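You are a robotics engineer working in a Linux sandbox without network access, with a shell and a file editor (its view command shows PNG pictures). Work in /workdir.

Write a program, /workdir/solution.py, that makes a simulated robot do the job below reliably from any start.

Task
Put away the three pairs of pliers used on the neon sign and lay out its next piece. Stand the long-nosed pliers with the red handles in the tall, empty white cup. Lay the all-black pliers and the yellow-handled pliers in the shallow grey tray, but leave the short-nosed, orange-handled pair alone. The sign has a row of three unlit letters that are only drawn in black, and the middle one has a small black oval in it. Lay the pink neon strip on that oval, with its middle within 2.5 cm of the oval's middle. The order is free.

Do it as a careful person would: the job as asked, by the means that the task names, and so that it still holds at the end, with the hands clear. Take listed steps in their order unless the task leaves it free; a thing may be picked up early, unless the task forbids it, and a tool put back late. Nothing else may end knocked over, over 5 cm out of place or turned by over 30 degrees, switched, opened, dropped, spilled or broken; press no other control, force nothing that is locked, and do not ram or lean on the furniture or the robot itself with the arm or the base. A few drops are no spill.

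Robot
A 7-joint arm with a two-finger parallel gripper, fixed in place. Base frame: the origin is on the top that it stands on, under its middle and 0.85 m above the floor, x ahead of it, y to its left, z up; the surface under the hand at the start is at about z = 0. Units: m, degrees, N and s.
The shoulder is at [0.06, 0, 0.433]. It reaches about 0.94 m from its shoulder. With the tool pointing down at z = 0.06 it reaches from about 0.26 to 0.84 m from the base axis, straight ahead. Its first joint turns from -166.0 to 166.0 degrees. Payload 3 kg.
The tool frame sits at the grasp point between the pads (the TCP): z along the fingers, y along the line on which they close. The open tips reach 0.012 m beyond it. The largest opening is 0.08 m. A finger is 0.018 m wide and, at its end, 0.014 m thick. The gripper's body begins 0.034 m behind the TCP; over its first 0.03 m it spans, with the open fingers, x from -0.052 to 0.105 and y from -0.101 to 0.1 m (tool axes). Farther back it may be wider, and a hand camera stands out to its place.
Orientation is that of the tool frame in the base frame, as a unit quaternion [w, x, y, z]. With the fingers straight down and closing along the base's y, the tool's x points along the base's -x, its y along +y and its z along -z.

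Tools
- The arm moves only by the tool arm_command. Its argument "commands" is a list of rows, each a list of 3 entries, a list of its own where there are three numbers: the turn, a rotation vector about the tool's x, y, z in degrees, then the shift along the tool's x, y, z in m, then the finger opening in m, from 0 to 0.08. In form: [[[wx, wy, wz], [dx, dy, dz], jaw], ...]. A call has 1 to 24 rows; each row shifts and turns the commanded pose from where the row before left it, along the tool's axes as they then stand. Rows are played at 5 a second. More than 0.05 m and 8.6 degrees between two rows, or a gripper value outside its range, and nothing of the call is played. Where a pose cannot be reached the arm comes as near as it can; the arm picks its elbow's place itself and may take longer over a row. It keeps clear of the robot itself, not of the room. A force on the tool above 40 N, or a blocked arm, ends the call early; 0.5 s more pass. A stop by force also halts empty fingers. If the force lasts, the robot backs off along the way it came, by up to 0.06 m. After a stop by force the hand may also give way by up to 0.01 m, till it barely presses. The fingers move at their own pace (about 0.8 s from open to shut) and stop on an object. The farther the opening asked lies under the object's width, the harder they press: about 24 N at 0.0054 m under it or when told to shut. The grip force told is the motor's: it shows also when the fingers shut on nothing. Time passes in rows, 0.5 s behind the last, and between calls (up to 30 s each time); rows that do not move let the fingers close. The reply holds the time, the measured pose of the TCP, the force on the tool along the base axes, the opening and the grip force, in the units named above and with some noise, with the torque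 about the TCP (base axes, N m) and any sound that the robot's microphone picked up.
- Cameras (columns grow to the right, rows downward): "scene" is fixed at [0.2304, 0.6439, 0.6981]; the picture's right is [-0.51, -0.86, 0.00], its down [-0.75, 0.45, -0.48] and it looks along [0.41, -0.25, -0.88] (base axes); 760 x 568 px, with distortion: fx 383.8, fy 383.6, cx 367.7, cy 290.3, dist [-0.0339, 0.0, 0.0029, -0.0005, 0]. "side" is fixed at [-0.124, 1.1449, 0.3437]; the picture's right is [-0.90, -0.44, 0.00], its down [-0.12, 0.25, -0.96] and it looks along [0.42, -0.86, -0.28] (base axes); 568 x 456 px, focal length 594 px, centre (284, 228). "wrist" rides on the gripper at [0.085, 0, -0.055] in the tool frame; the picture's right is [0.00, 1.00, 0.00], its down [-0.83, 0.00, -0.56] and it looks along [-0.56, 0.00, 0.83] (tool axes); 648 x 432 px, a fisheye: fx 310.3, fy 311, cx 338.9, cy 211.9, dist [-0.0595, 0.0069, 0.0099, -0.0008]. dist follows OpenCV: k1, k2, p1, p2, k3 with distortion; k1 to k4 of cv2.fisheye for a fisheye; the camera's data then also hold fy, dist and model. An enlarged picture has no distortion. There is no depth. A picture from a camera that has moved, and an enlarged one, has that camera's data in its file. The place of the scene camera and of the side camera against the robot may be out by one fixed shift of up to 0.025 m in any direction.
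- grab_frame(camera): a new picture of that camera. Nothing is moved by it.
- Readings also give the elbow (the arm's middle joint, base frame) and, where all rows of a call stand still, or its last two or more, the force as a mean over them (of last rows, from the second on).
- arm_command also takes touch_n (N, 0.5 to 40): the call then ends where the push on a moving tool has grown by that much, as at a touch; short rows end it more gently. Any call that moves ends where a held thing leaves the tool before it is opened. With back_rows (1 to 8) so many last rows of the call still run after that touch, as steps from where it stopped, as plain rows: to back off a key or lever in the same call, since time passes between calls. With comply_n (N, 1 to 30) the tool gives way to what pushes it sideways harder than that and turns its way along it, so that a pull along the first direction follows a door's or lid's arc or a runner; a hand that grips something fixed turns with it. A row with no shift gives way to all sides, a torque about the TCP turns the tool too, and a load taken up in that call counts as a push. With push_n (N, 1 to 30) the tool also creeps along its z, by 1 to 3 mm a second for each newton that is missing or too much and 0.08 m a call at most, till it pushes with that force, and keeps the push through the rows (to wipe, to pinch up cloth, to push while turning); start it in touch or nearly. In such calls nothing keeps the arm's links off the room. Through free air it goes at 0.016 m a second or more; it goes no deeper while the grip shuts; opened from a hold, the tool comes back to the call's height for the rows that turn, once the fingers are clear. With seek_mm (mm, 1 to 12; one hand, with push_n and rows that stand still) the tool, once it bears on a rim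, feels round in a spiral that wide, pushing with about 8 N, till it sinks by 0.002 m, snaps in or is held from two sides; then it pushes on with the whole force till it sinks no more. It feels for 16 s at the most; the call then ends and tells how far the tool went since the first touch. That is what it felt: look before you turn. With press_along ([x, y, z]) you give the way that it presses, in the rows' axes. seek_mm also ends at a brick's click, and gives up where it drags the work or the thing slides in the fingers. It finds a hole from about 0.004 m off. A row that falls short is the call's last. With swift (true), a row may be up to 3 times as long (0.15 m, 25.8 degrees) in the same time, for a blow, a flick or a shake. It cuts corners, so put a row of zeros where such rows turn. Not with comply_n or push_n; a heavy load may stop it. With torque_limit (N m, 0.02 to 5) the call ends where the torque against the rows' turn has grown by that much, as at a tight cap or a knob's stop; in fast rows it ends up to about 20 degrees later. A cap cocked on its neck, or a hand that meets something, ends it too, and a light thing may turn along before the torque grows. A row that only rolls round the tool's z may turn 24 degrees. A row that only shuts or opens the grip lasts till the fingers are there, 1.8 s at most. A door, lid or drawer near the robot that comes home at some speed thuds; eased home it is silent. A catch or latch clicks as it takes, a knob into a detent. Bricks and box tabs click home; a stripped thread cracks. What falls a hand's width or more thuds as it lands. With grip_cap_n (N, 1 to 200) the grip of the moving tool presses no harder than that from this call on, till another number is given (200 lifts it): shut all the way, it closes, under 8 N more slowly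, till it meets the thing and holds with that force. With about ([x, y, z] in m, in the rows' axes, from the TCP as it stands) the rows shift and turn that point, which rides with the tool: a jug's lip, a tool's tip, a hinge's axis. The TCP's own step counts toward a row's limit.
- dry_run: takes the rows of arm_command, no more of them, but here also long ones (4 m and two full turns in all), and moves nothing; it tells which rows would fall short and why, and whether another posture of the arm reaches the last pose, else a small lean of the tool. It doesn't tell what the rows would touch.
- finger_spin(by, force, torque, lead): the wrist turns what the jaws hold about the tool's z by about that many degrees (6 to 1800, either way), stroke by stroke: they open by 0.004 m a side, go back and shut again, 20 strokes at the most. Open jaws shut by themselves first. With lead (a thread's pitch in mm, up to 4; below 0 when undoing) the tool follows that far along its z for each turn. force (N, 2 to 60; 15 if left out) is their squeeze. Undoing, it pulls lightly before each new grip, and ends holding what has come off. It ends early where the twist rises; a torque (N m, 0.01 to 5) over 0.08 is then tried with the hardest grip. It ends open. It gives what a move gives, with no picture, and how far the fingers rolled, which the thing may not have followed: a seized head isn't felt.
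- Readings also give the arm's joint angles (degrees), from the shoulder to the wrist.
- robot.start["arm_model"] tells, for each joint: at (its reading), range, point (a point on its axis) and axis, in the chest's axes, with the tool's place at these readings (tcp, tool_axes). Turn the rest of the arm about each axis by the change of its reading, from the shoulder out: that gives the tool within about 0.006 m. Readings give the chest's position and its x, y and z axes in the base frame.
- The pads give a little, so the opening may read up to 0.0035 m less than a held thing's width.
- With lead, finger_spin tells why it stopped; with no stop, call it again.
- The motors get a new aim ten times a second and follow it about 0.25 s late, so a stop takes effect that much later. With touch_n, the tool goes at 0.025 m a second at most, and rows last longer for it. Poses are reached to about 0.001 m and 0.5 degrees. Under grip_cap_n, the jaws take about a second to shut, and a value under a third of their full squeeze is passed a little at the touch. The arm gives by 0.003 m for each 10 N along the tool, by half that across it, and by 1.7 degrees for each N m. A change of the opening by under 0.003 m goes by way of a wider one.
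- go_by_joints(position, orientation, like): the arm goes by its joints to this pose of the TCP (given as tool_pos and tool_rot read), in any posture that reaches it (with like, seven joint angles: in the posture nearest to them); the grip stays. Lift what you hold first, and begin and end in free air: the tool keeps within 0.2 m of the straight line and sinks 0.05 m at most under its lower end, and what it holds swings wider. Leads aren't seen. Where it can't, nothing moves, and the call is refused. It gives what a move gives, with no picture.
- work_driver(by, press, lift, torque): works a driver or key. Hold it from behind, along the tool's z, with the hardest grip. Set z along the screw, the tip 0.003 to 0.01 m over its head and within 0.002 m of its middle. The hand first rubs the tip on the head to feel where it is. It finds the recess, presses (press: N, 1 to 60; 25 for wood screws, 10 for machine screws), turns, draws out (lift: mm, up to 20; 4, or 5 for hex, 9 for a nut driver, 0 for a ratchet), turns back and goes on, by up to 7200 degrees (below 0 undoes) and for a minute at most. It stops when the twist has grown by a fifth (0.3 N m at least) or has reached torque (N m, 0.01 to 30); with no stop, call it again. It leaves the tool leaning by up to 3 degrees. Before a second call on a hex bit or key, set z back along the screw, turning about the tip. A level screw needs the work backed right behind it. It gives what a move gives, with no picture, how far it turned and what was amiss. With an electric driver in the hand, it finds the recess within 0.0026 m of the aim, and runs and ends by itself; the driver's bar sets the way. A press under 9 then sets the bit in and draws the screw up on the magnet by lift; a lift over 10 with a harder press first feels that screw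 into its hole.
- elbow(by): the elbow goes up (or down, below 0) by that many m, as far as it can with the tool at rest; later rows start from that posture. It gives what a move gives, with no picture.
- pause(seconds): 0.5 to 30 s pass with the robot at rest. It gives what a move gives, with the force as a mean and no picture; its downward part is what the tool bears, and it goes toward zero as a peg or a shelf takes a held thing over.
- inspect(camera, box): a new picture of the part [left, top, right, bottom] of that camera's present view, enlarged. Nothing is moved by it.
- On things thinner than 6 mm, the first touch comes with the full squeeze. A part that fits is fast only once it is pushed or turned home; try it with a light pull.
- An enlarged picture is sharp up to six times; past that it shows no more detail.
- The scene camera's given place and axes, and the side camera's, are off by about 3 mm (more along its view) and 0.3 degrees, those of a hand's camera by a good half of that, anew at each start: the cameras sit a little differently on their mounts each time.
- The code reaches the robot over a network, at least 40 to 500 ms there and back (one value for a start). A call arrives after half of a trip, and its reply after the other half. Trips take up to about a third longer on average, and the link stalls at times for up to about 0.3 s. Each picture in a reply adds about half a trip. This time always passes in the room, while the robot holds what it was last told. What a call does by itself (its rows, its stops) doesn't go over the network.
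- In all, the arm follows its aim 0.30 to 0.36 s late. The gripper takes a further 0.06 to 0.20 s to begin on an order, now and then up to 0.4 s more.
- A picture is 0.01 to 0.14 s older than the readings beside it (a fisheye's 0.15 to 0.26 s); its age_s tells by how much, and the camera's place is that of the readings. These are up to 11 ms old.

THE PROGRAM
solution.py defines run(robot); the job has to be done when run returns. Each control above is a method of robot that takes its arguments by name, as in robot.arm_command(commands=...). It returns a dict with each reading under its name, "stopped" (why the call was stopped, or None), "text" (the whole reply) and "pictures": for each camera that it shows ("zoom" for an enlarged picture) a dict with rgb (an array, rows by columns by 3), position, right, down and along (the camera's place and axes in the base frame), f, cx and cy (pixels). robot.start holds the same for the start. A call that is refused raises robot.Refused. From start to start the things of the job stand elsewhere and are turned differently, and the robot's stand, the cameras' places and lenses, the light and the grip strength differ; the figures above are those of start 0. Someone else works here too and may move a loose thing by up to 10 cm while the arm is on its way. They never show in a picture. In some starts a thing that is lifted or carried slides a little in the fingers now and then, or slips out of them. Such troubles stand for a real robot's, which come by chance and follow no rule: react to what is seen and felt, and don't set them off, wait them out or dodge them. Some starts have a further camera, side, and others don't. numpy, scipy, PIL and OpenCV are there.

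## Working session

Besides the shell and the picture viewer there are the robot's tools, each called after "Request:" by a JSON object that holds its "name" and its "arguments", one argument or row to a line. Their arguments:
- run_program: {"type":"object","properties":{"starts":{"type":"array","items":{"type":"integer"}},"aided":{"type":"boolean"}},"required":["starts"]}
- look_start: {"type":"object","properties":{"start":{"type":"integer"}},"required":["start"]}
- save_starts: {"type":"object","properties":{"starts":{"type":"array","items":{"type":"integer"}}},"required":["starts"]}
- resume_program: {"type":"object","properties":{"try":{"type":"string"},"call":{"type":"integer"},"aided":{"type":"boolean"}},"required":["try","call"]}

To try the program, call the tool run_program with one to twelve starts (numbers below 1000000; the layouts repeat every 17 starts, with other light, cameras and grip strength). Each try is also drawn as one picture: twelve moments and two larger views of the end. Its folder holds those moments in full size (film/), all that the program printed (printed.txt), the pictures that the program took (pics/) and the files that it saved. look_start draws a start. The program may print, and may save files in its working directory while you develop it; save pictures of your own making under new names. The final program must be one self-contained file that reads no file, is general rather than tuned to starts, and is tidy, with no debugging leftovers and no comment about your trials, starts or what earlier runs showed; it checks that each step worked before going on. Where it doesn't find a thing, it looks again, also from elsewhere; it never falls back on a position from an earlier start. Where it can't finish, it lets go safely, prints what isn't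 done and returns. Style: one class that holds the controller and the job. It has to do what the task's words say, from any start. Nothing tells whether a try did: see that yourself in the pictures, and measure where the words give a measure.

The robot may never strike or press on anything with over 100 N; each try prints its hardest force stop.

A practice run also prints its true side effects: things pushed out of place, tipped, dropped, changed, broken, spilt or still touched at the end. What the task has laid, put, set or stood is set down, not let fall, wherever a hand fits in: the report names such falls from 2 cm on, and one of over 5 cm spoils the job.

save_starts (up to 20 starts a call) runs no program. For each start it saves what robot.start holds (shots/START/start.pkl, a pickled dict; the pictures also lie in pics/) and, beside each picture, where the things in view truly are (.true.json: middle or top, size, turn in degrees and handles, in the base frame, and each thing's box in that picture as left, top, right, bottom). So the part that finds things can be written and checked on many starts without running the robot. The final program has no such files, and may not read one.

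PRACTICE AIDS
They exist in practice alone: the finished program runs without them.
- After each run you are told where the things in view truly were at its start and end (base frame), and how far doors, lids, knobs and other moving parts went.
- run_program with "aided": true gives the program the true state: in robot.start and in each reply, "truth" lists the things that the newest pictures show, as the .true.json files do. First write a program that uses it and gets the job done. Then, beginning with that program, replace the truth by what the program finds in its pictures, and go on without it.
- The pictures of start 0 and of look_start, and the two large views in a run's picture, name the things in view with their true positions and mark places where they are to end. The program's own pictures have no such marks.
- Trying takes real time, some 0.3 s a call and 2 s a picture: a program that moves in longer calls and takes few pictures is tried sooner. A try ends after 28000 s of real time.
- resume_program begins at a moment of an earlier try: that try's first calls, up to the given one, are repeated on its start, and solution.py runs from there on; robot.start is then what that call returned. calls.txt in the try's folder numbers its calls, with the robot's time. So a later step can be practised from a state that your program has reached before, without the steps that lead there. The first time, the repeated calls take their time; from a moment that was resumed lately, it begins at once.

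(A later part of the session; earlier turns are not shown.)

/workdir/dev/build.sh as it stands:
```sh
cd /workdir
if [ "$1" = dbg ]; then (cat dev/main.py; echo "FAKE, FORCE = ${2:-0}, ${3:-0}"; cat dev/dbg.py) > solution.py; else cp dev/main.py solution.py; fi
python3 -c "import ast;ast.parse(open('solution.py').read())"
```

```bash
cd /workdir; sh dev/build.sh; for s in 134 146; do echo == $s; grep -h "GRASP black\|GAUGE black\|CARRY\|>>>\|TRUE black\|TRUE tray" runs/032_start$s/log.txt | cut -c1-140 | head -28; done; grep -n "GAUGE black held" -B3 runs/031_start134/log.txt | cut -c1-140
```

```text
== 134
      TRUE black [0.528, -0.007, 0.009, 87.0, 0.0] rel 0.2897
      TRUE tray [0.412, 0.65, 0.003, 90.0, 0.0] rel 0.6957
   GRASP black [-0.028, 0.0, 0.0, 0.0, 0.0336, 0.0436, 0.017, 0.0, 0.0]
   GRASP black [-0.028, 0.0, 0.0, 0.0, 0.0336, 0.0437, 0.017, 0.0, 0.0]
   GAUGE black grip [0.69, 0.72] slid -2.0 tip 0.0 sunk 0.0
      TRUE black [0.526, -0.007, 0.039, 87.0, 0.0] rel 0.0327
   CARRY [63, 63, 63, 63, 63, 63, 63, 63, 63, 63, 63, 63, 63, 63]
      TRUE black [0.462, 0.448, 0.054, 46.0, 2.0] rel 0.0328
   GAUGE black held [0.83, 0.88] slid -3.0 tip 0.0 sunk 0.0
   CARRY [63, 63, 63, 63, 63, 63]
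      TRUE black [0.434, 0.627, 0.053, 29.0, 4.0] rel 0.0333
   GAUGE black held [0.78, 0.9] slid -0.0 tip 4.0 sunk 0.0
      TRUE black [0.434, 0.628, 0.027, 29.0, 1.0] rel 0.0335
      TRUE black [0.433, 0.627, 0.013, 29.0, 2.0] rel 0.0341
      TRUE black [0.434, 0.628, 0.009, 29.0, 0.0] rel 0.0343
   CARRY [64, 64, 64, 64, 64, 64, 64, 64, 64, 64, 64, 63, 63, 63, 63, 63, 63]
   CARRY [63, 63, 63, 63, 63, 63, 63, 63]
>>> All done.
== 146
      TRUE black [0.528, 0.043, 0.009, 87.0, 0.0] rel 0.5804
      TRUE tray [0.413, 0.7, 0.003, 90.0, 0.0] rel 0.4312
   GRASP black [-0.028, 0.0, 0.0, 0.0, 0.0336, 0.0436, 0.017, 0.0, 0.0]
   GRASP black [-0.028, 0.0, 0.0, 0.0, 0.0336, 0.0438, 0.017, 0.0, 0.0]
   GAUGE black grip [0.69, 0.69] slid -3.0 tip 0.0 sunk 0.0
>>> black pliers into the tray: it slipped out of the fingers
   GRASP black [-0.028, 0.0, 0.0, 0.0, 0.0336, 0.0438, 0.017, 0.0, 0.0]
   GRASP black [-0.028, 0.0, 0.0, 0.0, 0.0336, 0.0438, 0.017, 0.0, 0.0]
      TRUE black [0.53, 0.041, 0.009, 86.0, 0.0] rel 0.0332
   GAUGE black grip [0.7, 0.71] slid -3.0 tip 0.0 sunk 0.0
      TRUE black [0.53, 0.041, 0.033, 86.0, 16.0] rel 0.0353
   CARRY [63, 63, 63, 63, 63, 63, 64, 64, 64, 64, 64, 63, 63, 63, 63]
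      TRUE black [0.435, 0.542, 0.048, 175.0, 19.0] rel 0.0374
   GAUGE black held [0.36, 0.74] slid 4.0 tip 14.0 sunk 0.0
   CARRY [170, 170, 170, 170, 170, 170]
      TRUE black [0.378, 0.721, 0.133, -152.0, 55.0] rel 0.0453
   GAUGE black held [0.48, 0.66] slid 11.0 tip 45.0 sunk 0.0
      TRUE black [0.385, 0.724, 0.04, -151.0, 20.0] rel 0.0452
      TRUE black [0.383, 0.724, 0.03, -151.0, 14.0] rel 0.0449
      TRUE black [0.386, 0.725, 0.017, -151.0, 5.0] rel 0.0455
      TRUE black [0.385, 0.724, 0.009, -151.0, 0.0] rel 0.0459
   CARRY [63, 63, 63, 63, 63, 63, 63, 63, 63, 63, 63, 63, 63, 63, 63, 63, 63]
   CARRY [63, 63, 63, 63, 63]
>>> All done.
65-#33 arm t=86.9 [0.416, 0.4528, 0.063] w 0.0097 g29.7  
66-      TRUE black [0.444, 0.442, 0.055, 56.0, 1.0] rel 0.0311
67-#35 PIC
68:   GAUGE black held [0.38, 0.47] slid -20.0 tip -10.0 sunk -4.0
--
70-#36 arm t=91.6 [0.3703, 0.6518, 0.1465] w 0.0097 g29.7  
71-      TRUE black [0.394, 0.631, 0.138, 37.0, 0.0] rel 0.0327
72-#38 PIC
73:   GAUGE black held [0.49, 0.49] slid 1.0 tip 0.0 sunk 0.0
```

```bash
cd /workdir && sh dev/build.sh && diff solution.py dev/main.py && wc -l solution.py && ls runs | tail -5
```

```text
974 solution.py
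030_start134
031_start134
031_start149
032_start134
032_start146
```

```bash
cd /workdir && sed -n 1,520p solution.py
```

```text
"""Puts three pairs of pliers away and lays the pink neon strip on the sign's drawn oval.

Things are found by matching their outlines in pictures of the hand camera. A pose is
(x, y, yaw, gape, upturned): the place and turn of a thing's own frame, how far pliers stand
open, and whether they show their black underside.
"""
from collections import namedtuple
from contextlib import suppress
from functools import partial
from itertools import compress, product

import cv2
import numpy as np
from scipy.ndimage import maximum_filter1d
from scipy.spatial import cKDTree
from scipy.spatial.transform import Rotation

MM = 0.001
UP = np.array([0.0, 0.0, 1.0])

# What goes where, in an order that frees the room beside each next pair of pliers.
GOALS = {"black": "tray", "yellow": "tray", "red": "cup", "pink": "letter"}
STEPS = {"black": "black pliers into the tray", "yellow": "yellow pliers into the tray",
         "red": "red pliers into the cup", "pink": "pink strip onto the oval"}

# Shapes in mm. Pliers have their origin at the pivot and x toward the nose, the letter at its oval.
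HANDLES = {"black": [(-24, 8.5), (-50, 13.7), (-77, 18.4), (-97, 19.8), (-117, 18.6), (-131, 15.7)],
           "yellow": [(-23, 15), (-40, 19), (-58, 19.9), (-76, 18.8), (-88, 16.5)],
           "red": [(-25, 7.5), (-43, 12), (-65, 16.5), (-85, 17.3), (-102, 16)]}
TAILS = {"black": (-152, 12), "yellow": (-93, 16), "red": (-106, 15.5)}
HEADS = {"black": (20, 26), "yellow": (22, 26), "red": (14, 64)}  # width, length
SHANKS = {"black": [(-22, 8), (-12, 5)], "yellow": [(-15, 12), (-5, 6)]}
JAW, COLLAR = [(27, 0.5), (23, 5), (15, 9.5), (3, 10)], [(-21, 7.5), (-19, 19)]
STRIP = [(-50, 3), (-25, -0.6), (0, -2), (25, -0.6), (50, 3)]
LETTER = [(5, [(-52, 57), (94, 53)]), (7, [(-80, -78), (30, -81), (63, -81)]),
          (5, [(-52, 57), (-65, 31), (-78, -7), (-87, -37), (-87, -57), (-81, -78)]),
          (5, [(94, 51), (80, 20), (69, -12), (64, -47), (63, -79)]),
          (3, [(4, 16), (8, 11), (8, 2), (4, -10), (-3, -15), (-8, -11), (-8, 1), (-3, 11), (4, 16)])]
TRAY_RIM, TRAY_FLOOR = (129, 99), (122, 92)  # half sizes
CUP_RADIUS, CUP_HEIGHT, FLOOR_HEIGHT = 0.0472, 0.136, 0.004

TWO_FACED = ("red", "yellow")  # their undersides are black
HUES = {"red": 15, "yellow": 75, "pink": -24}  # degrees in the plane of log colour ratios
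# The least match of its outline at which a thing counts as seen.
SURE = {"black": 0.72, "yellow": 0.6, "red": 0.74, "pink": 0.55, "letter": 0.6, "tray": 0.62, "cup": 0.5}

# Where along a thing it may be gripped (mm, best first), and the hand's pitches for that.
# The black pliers are heavy and stay level only when held near their balance point.
STATIONS = {"black": (-62, -57, -67, -51, -73, -45, -81), "yellow": (-37, -43, -32, -52, -62, -27),
            "red": (-87, -82, -92), "pink": (0, -12, 12, -24, 24, -36, 36)}
PITCHES = {"black": (0, 20, -15), "yellow": (0, 20, 30, -15), "red": (25, 12, 0, -15), "pink": (0, 20)}
# Makeshifts for pliers that lie badly: the station, and the side of the one handle to grip or 0 for all.
MAKESHIFTS = {"black": [(-70, 1), (-70, -1), (-80, 1), (-80, -1), (-38, 0), (-89, 0)],
              "yellow": [(10, 0), (-58, 1), (-58, -1)],
              "red": [(-38, 0), (-52, 0), (-66, 0), (8, 0), (-80, 1), (-80, -1)], "pink": []}

# In the tool frame: the camera, and points on the underside of the hand's body and at the open fingers.
CAMERA, CAMERA_PITCH = np.array([0.085, 0.0, -0.055]), 34.3
HAND = np.array([*product(np.linspace(-0.052, 0.105, 5), np.linspace(-0.1, 0.1, 5), [-0.034]),
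                 (0, -0.06, 0), (0, 0.06, 0)])
VIEW = [129, 2, 549, 422]  # the part of the fisheye picture that is enlarged, and so freed of distortion

SHOULDER = np.array([0.06, 0.0, 0.0])
HOVER, SWING_HEIGHT, EASY_REACH, BASE_ROOM = 0.11, 0.235, 0.765, 0.38
OVER_FLAT, OVER_CLUTTER, OVER_CUP = 0.046, 0.093, 0.175  # free heights for carrying
LOOK_HEIGHTS = {"tray": 0.38, "cup": 0.42}
SWEEPS = ([(0.57, -45), (0.57, 0), (0.57, 45), (0.57, 90)],  # radius and azimuth of the places looked at
          [(0.7, 105), (0.7, 65), (0.42, 25), (0.7, -20), (0.5, -75)])
PLIERS_LEAN, CUP_SETBACK = 83, 0.016
ROUNDS, TRIES = 3, 8

Layer = namedtuple("Layer", "cue points normals weights")
Release = namedtuple("Release", "merit place axes height")
Grasp = namedtuple("Grasp", "station offset flip pitch width jaw height upturned gape", defaults=[0.017, False, 0])


def heading(angle):
    angle = np.radians(angle)
    return np.stack([np.cos(angle), np.sin(angle), np.zeros_like(angle)], -1)


def azimuth(place):
    return np.degrees(np.arctan2(place[..., 1], place[..., 0] - SHOULDER[0]))


def wrapped(angle):
    return (angle + 180) % 360 - 180


def turn(axis, angle):
    matrices = Rotation.from_euler(axis, np.reshape(angle, (-1, 1)), degrees=True).as_matrix()
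    return matrices.reshape(np.shape(angle) + (3, 3))


def downward(yaw, pitch):
    """Tool axes with the camera looking toward yaw; a positive pitch raises the camera's side."""
    return turn("z", yaw) @ np.diag([-1.0, 1.0, -1.0]) @ turn("y", pitch)


def ground(poses):
    return np.asarray(poses)[..., :3] * [1, 1, 0]


def laid(points, poses):
    """Points (N, 3) of a thing's own frame in the base frame, at one pose or at many."""
    return points @ np.swapaxes(turn("z", poses[..., 2]), -1, -2) + ground(poses)[..., None, :]


def along(line, step=3.0):
    """Evenly spaced points of a line given in mm, and the normals to its left."""
    line = np.array(line, float)
    run = np.r_[0, np.cumsum(np.linalg.norm(np.diff(line, axis=0), axis=1))]
    at = np.linspace(0, run[-1], int(run[-1] / step) + 2)
    points = np.stack([np.interp(at, run, line[:, 0]), np.interp(at, run, line[:, 1]), 0 * at], 1) * MM
    left = np.cross(UP, np.gradient(points, axis=0))
    return points, left / np.linalg.norm(left, axis=1, keepdims=True)


def stroke(width, line, step=3.0, ends=True):
    """Rows of point and inward normal round a stroke given in mm."""
    points, left = along(line, step)
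    rows = [np.c_[points + side * left * width / 2 * MM, -side * left] for side in (1, -1)]
    rows += [np.r_[points[k], side * np.cross(left[k], UP)] for k, side in ((0, 1), (-1, -1)) * 2 if ends]
    return np.vstack(rows)


def rectangle(x, y):
    """Rows of point and inward normal along a rectangle's sides, without its corners."""
    sides = ([(10 - x, -y), (x - 10, -y)], [(x, 10 - y), (x, y - 10)])
    half = np.vstack([np.hstack(along(side, 6)) for side in sides])
    return np.vstack([half, -half])


def ring(radius):
    out = heading(np.arange(0, 360, 5.0))
    return np.c_[radius * out, -out]


def mirrored(rows):
    return np.vstack([rows, rows * [1, -1, 1, 1, -1, 1]])


def opened(vectors, points, gapes):
    """Vectors at these points of shut pliers, once the handles stand open by one gape or by many."""
    angles = np.multiply.outer(np.radians(gapes) / -2, np.sign(points[:, 1]) * (points[:, 0] < 0))[..., None]
    return vectors + np.sin(angles) * np.cross(UP, vectors) + (np.cos(angles) - 1) * ground(vectors)


class SignBench:
    """The arm's controller, its sight and the job."""

    def __init__(self, robot):
        self.robot, self.reading = robot, robot.start
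        self.jaw = 0.08
        self.poses, self.homes = {}, {}
        self.leads = {name: [] for name in SURE}
        self.misses = {name: [] for name in GOALS}
        self.tubes = np.empty((0, 3))
        self.held = self.grasp = None
        model, chest = robot.start["arm_model"], np.array(robot.start["chest position"])
        self.joint_zero, self.joint_range = np.radians(model["at"]), np.radians(model["range"])
        self.joint_points, self.joint_axes = np.array(model["point"]) + chest, np.array(model["axis"])
        self.joint_axes /= np.linalg.norm(self.joint_axes, axis=1, keepdims=True)
        self.zero_place, self.zero_axes = np.array(model["tcp"]) + chest, np.array(model["tool_axes"]).T

    # ---------------------------------------------------------------- kinematics

    def forward(self, joints):
        """Tool places, tool axes and Jacobians for rows of joint angles."""
        spin, shift = np.tile(np.eye(3), (len(joints), 1, 1)), np.zeros((len(joints), 3))
        axes, points = [], []
        for axis, point, angle in zip(self.joint_axes, self.joint_points, (joints - self.joint_zero).T):
            axes.append(spin @ axis)
            points.append(spin @ point + shift)
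            spin = spin @ Rotation.from_rotvec(np.outer(angle, axis)).as_matrix()
            shift = points[-1] - spin @ point
        places, axes, points = spin @ self.zero_place + shift, np.stack(axes, 1), np.stack(points, 1)
        jacobians = np.concatenate([np.cross(axes, places[:, None] - points), axes], 2)
        return places, spin @ self.zero_axes, jacobians.transpose(0, 2, 1)

    def inverse(self, places, axes):
        """Elbow-up joint angles for rows of tool poses, and which of the poses they reach."""
        joints = np.tile(np.radians([0, 25, 0, 110, 0, 45, 0]), (len(places), 1))
        low, high = (self.joint_range + [0.05, -0.05]).T
        roll = azimuth(places) - np.degrees(np.arctan2(-axes[:, 0, 1], axes[:, 1, 1]))
        middle = np.degrees(self.joint_range[6].mean())
        joints[:, 0], joints[:, 6] = np.radians([azimuth(places), wrapped(roll - middle) + middle])
        scale = np.array([1, 1, 1, 0.3, 0.3, 0.3])
        for k in range(60):
            joints = np.clip(joints, low, high)
            at, spin, jacobian = self.forward(joints)
            error = np.c_[places - at, Rotation.from_matrix(axes @ spin.transpose(0, 2, 1)).as_rotvec()] * scale
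            jacobian *= scale[:, None]
            upright = -0.3 * (k < 40) * joints * np.eye(7)[2]
            wanted = error[..., None] - jacobian @ upright[..., None]
            damped = jacobian @ jacobian.transpose(0, 2, 1) + 4e-4 * np.eye(6)
            step = upright + (jacobian.transpose(0, 2, 1) @ np.linalg.solve(damped, wanted))[..., 0]
            joints = joints + step / np.maximum(1, np.abs(step).max(axis=1, keepdims=True) / 0.3)
        return np.clip(joints, low, high), (np.linalg.norm(error, axis=1) < MM) & (np.abs(joints[:, 2]) < 0.5)

    def reachable(self, places, axes, *heights):
        """Whether the arm reaches over these places at all of these heights, with a little to spare."""
        places = ground(places) + 0.005 * heading(azimuth(places))
        return np.all([self.inverse(places + np.multiply.outer(height, UP), axes)[1] for height in heights], axis=0)

    def clear_of_cup(self, places, axes):
        """Whether the hand can come down to these poses without meeting the cup."""
        if "cup" not in self.poses:
            return np.ones(len(places), bool)
        wall = np.vstack([ring(CUP_RADIUS)[::4, :3] + z * UP for z in (0.05, 0.1, CUP_HEIGHT)])
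        x, y, _ = np.moveaxis((laid(wall, self.poses["cup"]) - places[:, None]) @ axes, -1, 0)
        return ~((x > -0.07) & (x < 0.135) & (np.abs(y) < 0.11)).any(axis=1)

    # ---------------------------------------------------------------- motion

    @property
    def place(self):
        return np.array(self.reading["tool_pos"])

    @property
    def axes(self):
        return Rotation.from_quat(np.roll(self.reading["tool_rot"], -1)).as_matrix()

    def take(self, reading):
        """Keeps a reply, and gives up the step if the held thing is gone."""
        before, self.reading = self.place, reading
        if self.held and reading["width"] < 0.003:
            name, self.held = self.held, None
            back = ground(before - self.place)
            self.leads[name] = [self.place + back * min(0.5, 0.08 / (np.linalg.norm(back) + MM)), self.poses.pop(name)]
            raise RuntimeError("it slipped out of the fingers")

    def follow(self, path, step=0.04, touch=None):
        """Moves in straight lines through poses; tells whether it got to the end without a stop."""
        rows = []
        for (start, before), (end, after) in zip([(self.place, self.axes)] + path, path):
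            twist = Rotation.from_matrix(before.T @ after).as_rotvec()
            count = int(max(np.linalg.norm(end - start) / step, np.degrees(np.linalg.norm(twist)) / 8)) + 1
            for k in range(count):
                shift = (end - start) / count @ before @ Rotation.from_rotvec(twist * k / count).as_matrix()
                rows.append([np.degrees(twist / count).tolist(), shift.tolist(), self.jaw])
        guard = {"touch_n": touch} if touch else {}
        for k in range(0, len(rows), 24):
            self.take(self.robot.arm_command(commands=rows[k:k + 24], **guard))
            if self.reading["stopped"]:
                return False
        return True

    def slide(self, place, axes=None, step=0.04, touch=None):
        return self.follow([(place, self.axes if axes is None else axes)], step, touch)

    def set_jaw(self, width):
        self.jaw = float(width)
        self.take(self.robot.arm_command(commands=[[[0, 0, 0], [0, 0, 0], self.jaw]] * 3))

    def rise(self, height):
        if self.place[2] < height - 0.005:
            self.slide(ground(self.place) + height * UP, step=0.02 if self.held else 0.04)

    def clearance(self, points):
        """The free height at these points; all lies flat along the row of letters and on into the tray."""
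        if not {"letter", "tray", "cup"} <= set(self.poses):
            return OVER_CUP
        oval, tray, cup = (ground(self.poses[name]) for name in ("letter", "tray", "cup"))
        points, way = ground(points), tray - oval
        share = ((points - oval) @ way / (way @ way)).clip(-0.55, 1)
        flat = np.linalg.norm(points - oval - share[..., None] * way, axis=-1) < np.where(share > 0, 0.16, 0.1)
        by_cup = np.linalg.norm(points - cup, axis=-1) < CUP_RADIUS + 0.05
        return np.select([by_cup, flat], [OVER_CUP, OVER_FLAT], OVER_CLUTTER)

    def posture(self, place, axes):
        joints, reached = self.inverse(place[None], axes[None])
        if not reached[0]:
            raise RuntimeError("a pose is out of reach")
        return joints[0]

    def sweep_to(self, place, axes, count):
        """The tool's places and axes while all joints turn evenly to a pose."""
        return self.forward(np.linspace(np.radians(self.reading["joint angles"]), self.posture(place, axes), count))[:2]

    def swing(self, place, axes):
        """Takes the empty hand over everything by the joints, whose path may sag, and feels its way down to a pose."""
        path, _ = self.sweep_to(place, axes, 15)
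        sag = min(path[0, 2], path[-1, 2]) - path[:, 2].min()
        height = SWING_HEIGHT + sag + min(0.06, 0.15 * np.linalg.norm(ground(place - self.place)))
        self.rise(height)
        above = ground(place) + max(height, place[2]) * UP
        self.take(self.robot.go_by_joints(position=above.tolist(), like=np.degrees(self.posture(above, axes)).tolist(),
                                          orientation=np.roll(Rotation.from_matrix(axes).as_quat(), 1).tolist()))
        return not self.reading["stopped"] and (above[2] == place[2] or self.slide(place, axes, 0.005, touch=5))

    def carry(self, place, axes):
        """Takes the held thing over a place by the shortest way, no higher than it must go."""
        roll = abs(np.degrees(self.posture(place, axes)[6]) - self.reading["joint angles"][6])
        count = int(max(np.linalg.norm(ground(place - self.place)) / 0.036, roll / 7)) + 2
        turns = self.sweep_to(place, axes, count)[1]
        places = np.linspace(ground(self.place), ground(place), count)
        radii = np.linalg.norm(places, axis=1, keepdims=True)
        places *= np.maximum(1, min(BASE_ROOM, *radii[[0, -1], 0]) / radii)
        grasp = self.grasp
        load = self.body(self.held, grasp.gape) - [grasp.station, grasp.offset, grasp.height]
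        offsets = np.vstack([load @ downward(grasp.flip, grasp.pitch), HAND]) @ np.swapaxes(turns, 1, 2)
        points = places[:, None] + offsets
        heights = maximum_filter1d((self.clearance(points) - offsets[..., 2]).max(axis=1), 3)
        places[:, 2] = np.maximum(heights, min(self.place[2], place[2]))
        places[-1, 2] = max(places[-1, 2], place[2])
        if GOALS[self.held] == "tray":  # sagging pliers would sweep it away, so they are looked at before its wall
            by_tray = self.room_in_tray(points[:, :len(load), None]).max(axis=1) > -0.03
            halt = max(0, np.argmax(by_tray) - 1)
            if not self.follow([*zip(places[:halt + 1], turns)]):
                return False
            places, turns = places[halt:], turns[halt:]
            seen = self.gauged_grasp(self.photograph(), self.held, grasp)
            if seen is None or abs(seen.pitch - grasp.pitch) > 6:
                places[:, 2] = places[:, 2].clip(OVER_FLAT + np.linalg.norm(load, axis=1).max())
        return self.follow([*zip(places, turns)])

    def travel(self, place, axes):
        arrived = self.carry(place, axes) if self.held else self.swing(place, axes)
        if not arrived or np.linalg.norm(ground(self.place - place)) > 0.01 or self.place[2] < place[2] - 0.01:
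            raise RuntimeError("the arm was stopped on its way")

    def lower(self, place, axes, height, force):
        """Feels its way down over a place, slowly near the height where it should touch; gives the height reached."""
        for level, step in ((height + 0.018, 0.005), (height + 0.004, 0.0012), (0.007, 0.0005)):
            if not self.slide(place + level * UP, axes, step, touch=force):
                self.slide(self.place + MM * UP)
                break
        return self.place[2]

    # ---------------------------------------------------------------- shapes

    @staticmethod
    def layers(name, upturned=False):
        """A thing's visible edges, grouped by the cue that shows them; the first group leads the search."""
        def layer(cue, height, *parts):
            rows = np.vstack([part for part, _ in parts])
            weights = np.concatenate([np.full(len(part), weight) for part, weight in parts])
            return Layer(cue, rows[:, :3] + height * UP, rows[:, 3:], weights)

        if name in HANDLES:
            sleeves = layer(name, 0.0115, (mirrored(stroke(7.5, np.add(HANDLES[name], (0, 1.4)))), 1))
            if upturned:
                sleeves = layer("dark", 0.009, (mirrored(stroke(10, HANDLES[name])), 1))
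            if name == "red":
                return [sleeves]
            steel = mirrored(np.vstack([stroke(5.5, SHANKS[name], ends=False), np.hstack(along(JAW, 2))]))
            if name == "yellow":
                collars = layer("dark", 0.012, (mirrored(stroke(5.5, COLLAR)), 1.5))
                return [sleeves, collars, layer("lines", 0.012, (steel, 1))]
            return [layer("dark", 0.011, (mirrored(stroke(9.5, HANDLES[name][:-1], ends=False)), 1), (steel, 1))]
        if name == "pink":
            outline = stroke(7, STRIP)
            return [layer(name, 0.0135, (outline, 1), (outline[-2:], 6))]
        if name == "letter":
            return [layer("dark", FLOOR_HEIGHT, *[(stroke(width, line, 5), 1) for width, line in LETTER])]
        if name == "tray":
            inner, outer = rectangle(*np.subtract(TRAY_RIM, 1.8)), rectangle(*np.add(TRAY_RIM, 1.8))
            return [layer("lines", 0.017, (rectangle(*TRAY_RIM), 1)),
                    layer("light", 0.018, (inner * [1, 1, 1, -1, -1, -1], 0.08), (outer, 0.08))]
        return [layer("lines", CUP_HEIGHT, (ring(CUP_RADIUS), 1),
                      (ring(CUP_RADIUS - 0.007), -0.4), (ring(CUP_RADIUS + 0.007), -0.4))]

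    @staticmethod
    def body(name, gape):
        """Points round all of a loose thing, in its own frame."""
        if name == "pink":
            return stroke(8, STRIP)[:, :3]
        width, length = HEADS[name]
        handles = mirrored(stroke(11, HANDLES[name] + [TAILS[name]]))[:, :3]
        return np.vstack([opened(handles, handles, gape), stroke(width, [(-24, 0), (length, 0)])[:, :3]])

    @staticmethod
    def footprint(grasp):
        """Points under and between the open fingers, in the gripped thing's frame."""
        lean = -np.cos(np.radians(grasp.flip)) * np.sin(np.radians(grasp.pitch)) * 0.003
        x, y = np.meshgrid(np.linspace(-0.009, 0.009, 4) + lean, np.linspace(-1, 1, 16) * (grasp.jaw / 2 + 0.014))
        return np.c_[x.ravel() + grasp.station, y.ravel() + grasp.offset, np.zeros(x.size)]

    @staticmethod
    def hand_at(poses, grasp):
        """The tool's place on the ground and its axes when it grips a thing at these poses."""
        places = laid(np.array([[grasp.station, grasp.offset, 0]]), poses)[..., 0, :]
        return places, downward(poses[..., 2] + grasp.flip, grasp.pitch)

    def outlines(self, name):
        """Points round the loose things other than this one."""
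        return np.vstack([laid(self.body(other, pose[3]), pose) for other, pose in self.poses.items()
                          if other in GOALS and other != name] + [UP])

    def obstacles(self, name):
        """A search tree of what lies in this thing's way: other loose things, the sign's tubes, the tray's wall."""
        points = [self.outlines(name), self.tubes]
        for x, y in (np.add(TRAY_RIM, 2), TRAY_FLOOR) if "tray" in self.poses else ():
            points.append(laid(along([(x, y), (-x, y), (-x, -y), (x, -y), (x, y)])[0], self.poses["tray"]))
        return cKDTree(np.vstack(points))

    def room_in_tray(self, points):
        """Least distance of each set of points inside the edge of the tray's floor."""
        tray = self.poses["tray"]
        local = (points - ground(tray)) @ turn("z", tray[2])
        return (np.multiply(TRAY_FLOOR, MM) - np.abs(local[..., :2])).min(axis=(-1, -2))

    # ---------------------------------------------------------------- sight

    def photograph(self):
        """A picture of the hand camera with an image for each cue: brightness and the three colours."""
        self.take(self.robot.pause(seconds=0.5))
        return self.with_cues(self.robot.inspect(camera="wrist", box=VIEW)["pictures"]["zoom"])

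    @staticmethod
    def with_cues(picture):
        logs = np.log(cv2.GaussianBlur(np.float32(picture["rgb"]), (0, 0), 0.7) + 8)
        colour = logs[..., 0] - logs[..., 1] + 1j * (logs[..., 1] - logs[..., 2])
        grey = colour[np.abs(colour) <= np.percentile(np.abs(colour), 60)]
        colour -= np.median(grey.real) + 1j * np.median(grey.imag)
        light, glint = logs.max(axis=2), int(0.0055 * picture["f"] / picture["position"][2]) | 1
        dark = cv2.morphologyEx(-light, cv2.MORPH_CLOSE, cv2.getStructuringElement(cv2.MORPH_ELLIPSE, (glint, glint)))
        cues = {"dark": dark, "light": light, "lines": light, "white": logs.min(axis=2),
                "hue": np.float32(np.angle(colour, deg=True))}
        for name, hue in HUES.items():
            cues[name] = np.float32(np.abs(colour) * np.exp(-(wrapped(cues["hue"] - hue) / 20) ** 2))
        return {**picture, **cues}

    @staticmethod
    def sample(picture, cue, points):
        """A cue's values at base-frame points (M, N, 3); NaN outside the picture."""
        x, y, z = ((points - picture["position"]) @ np.array(picture[axis]) for axis in ("right", "down", "along"))
        scale = picture["f"] / np.maximum(z, 1e-4)
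        u, v = (np.float32(np.clip(a * scale + picture[c], -9, 9999)) for a, c in ((x, "cx"), (y, "cy")))
        return cv2.remap(picture[cue], u, v, cv2.INTER_LINEAR, borderValue=np.nan)

    def agreement(self, picture, layers, spins, shifts, gapes=0):
        """How well (up to 1) the picture shows these edges under each rigid placement."""
        total, spins = 0, np.swapaxes(spins, -1, -2)
        for layer in layers:
            points = opened(layer.points, layer.points, gapes) @ spins + shifts[:, None]
            rays = points - picture["position"]
            distances = np.linalg.norm(rays, axis=2, keepdims=True)
            reach = np.maximum(0.0016, distances / picture["f"])

            def rise(ways):
                ways = ways @ spins
                ways = ways - rays * (ways * rays).sum(axis=2, keepdims=True) / distances ** 2
                ways *= reach / np.linalg.norm(ways, axis=2, keepdims=True)
                ahead, behind = (self.sample(picture, layer.cue, points + side * ways) for side in (1, -1))
                return np.nan_to_num(ahead - behind)

            across = rise(opened(layer.normals, layer.points, gapes))
            if layer.cue == "lines":
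                lengthwise = rise(np.cross(layer.normals, UP))
                votes = (across ** 2 - lengthwise ** 2) / (across ** 2 + lengthwise ** 2 + 0.04 ** 2)
            else:
                votes = across / np.hypot(across, 0.15)
            total = total + votes @ layer.weights
        return total / sum(layer.weights.clip(0).sum() for layer in layers)

    @staticmethod
    def climb(score, start, steps):
        """The best score near a start and where it lies, by ever finer grids."""
        grid, best = np.array(list(product(*[(0, -1, 1) if step else (0,) for step in steps]))), start
        for k in range(13):
            trials = best + grid * steps * 0.82 ** k
            scores = score(trials)
            best = trials[np.argmax(scores)]
        return scores.max(), best

    def candidates(self, picture, name, centre, span, gape, upturned):
        """Rough poses within span of a centre, from correlating edge directions in a plan view."""
        layers = [layer._replace(points=opened(layer.points, layer.points, gape),
                                 normals=opened(layer.normals, layer.points, gape))
                  for layer in self.layers(name, upturned)]
        size, cell = np.linalg.norm(layers[0].points[:, :2], axis=1).max(), 0.002
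        count = cv2.getOptimalDFTSize(int(2 * (span + size) / cell))
        ticks = (np.arange(count) - count // 2) * cell
        x, y = np.meshgrid(centre[0] + ticks, centre[1] + ticks)
        channels = []
        for layer in layers:
            plan = self.sample(picture, layer.cue, np.dstack([x, y, np.full_like(x, layer.points[0, 2])]))
            slope_y, slope_x = np.nan_to_num(np.gradient(cv2.GaussianBlur(plan, (5, 5), 0.8)))
            power, faint = (2, 0.015 ** 2) if layer.cue == "lines" else (1, 0.04)
            field = (slope_x + 1j * slope_y) ** power
            field /= np.abs(field) + faint
            channels += [(layer, power, part, cv2.dft(cv2.GaussianBlur(np.float32(part(field)), (0, 0), 0.6)))
                         for part in (np.real, np.imag)]
        best, best_yaw = np.full(x.shape, -1, np.float32), np.zeros(x.shape)
        for yaw in np.arange(0, {"cup": 1, "tray": 180}.get(name, 360), np.degrees(2 * cell / size)):
            total, spin = 0, turn("z", yaw).T
            for layer, power, part, spectrum in channels:
                columns, rows, _ = np.round(layer.points @ spin / cell).astype(int).T
                kernel = np.zeros(x.shape, np.float32)
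                np.add.at(kernel, (rows, columns), layer.weights * part((layer.normals @ spin @ [1, 1j, 0]) ** power))
                total = total + cv2.mulSpectrums(spectrum, cv2.dft(kernel), 0, conjB=True)
            score = cv2.idft(total, flags=cv2.DFT_REAL_OUTPUT)
            best_yaw[score > best] = yaw
            best = np.maximum(best, score)
        best[np.hypot(x - centre[0], y - centre[1]) > span] = -1
        peaks = np.flatnonzero(best == cv2.dilate(best, np.ones((5, 5), np.uint8)))
        highest = peaks[np.argsort(-best.flat[peaks])[:6]]
        return [np.array([x.flat[k], y.flat[k], best_yaw.flat[k], gape, upturned]) for k in highest]

    def fit(self, picture, name, start):
        """The score and pose of the best fit of a thing near a rough pose; no score if its colour is wrong."""
        layers = self.layers(name, start[4])
        middle = layers[0].points[:, 0].mean()

        def changed(changes):
            poses = start + changes
            poses[..., :3] -= middle * (heading(poses[..., 2]) - heading(start[2]))
            poses[..., 3] = poses[..., 3].clip(0)
            return poses

        def score(changes):
            poses = changed(changes)
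            return self.agreement(picture, layers, turn("z", poses[:, 2]), ground(poses), poses[:, 3])

        steps = np.array([0.0015, 0.0015, 1.2 * (name != "cup"), 1.5 * (name in HANDLES), 0])
        quality, change = self.climb(score, np.zeros(5), steps)
        quality -= (0.8 - SURE[name]) * start[4]  # a black underside is easier to mistake
        pose = changed(change)
```

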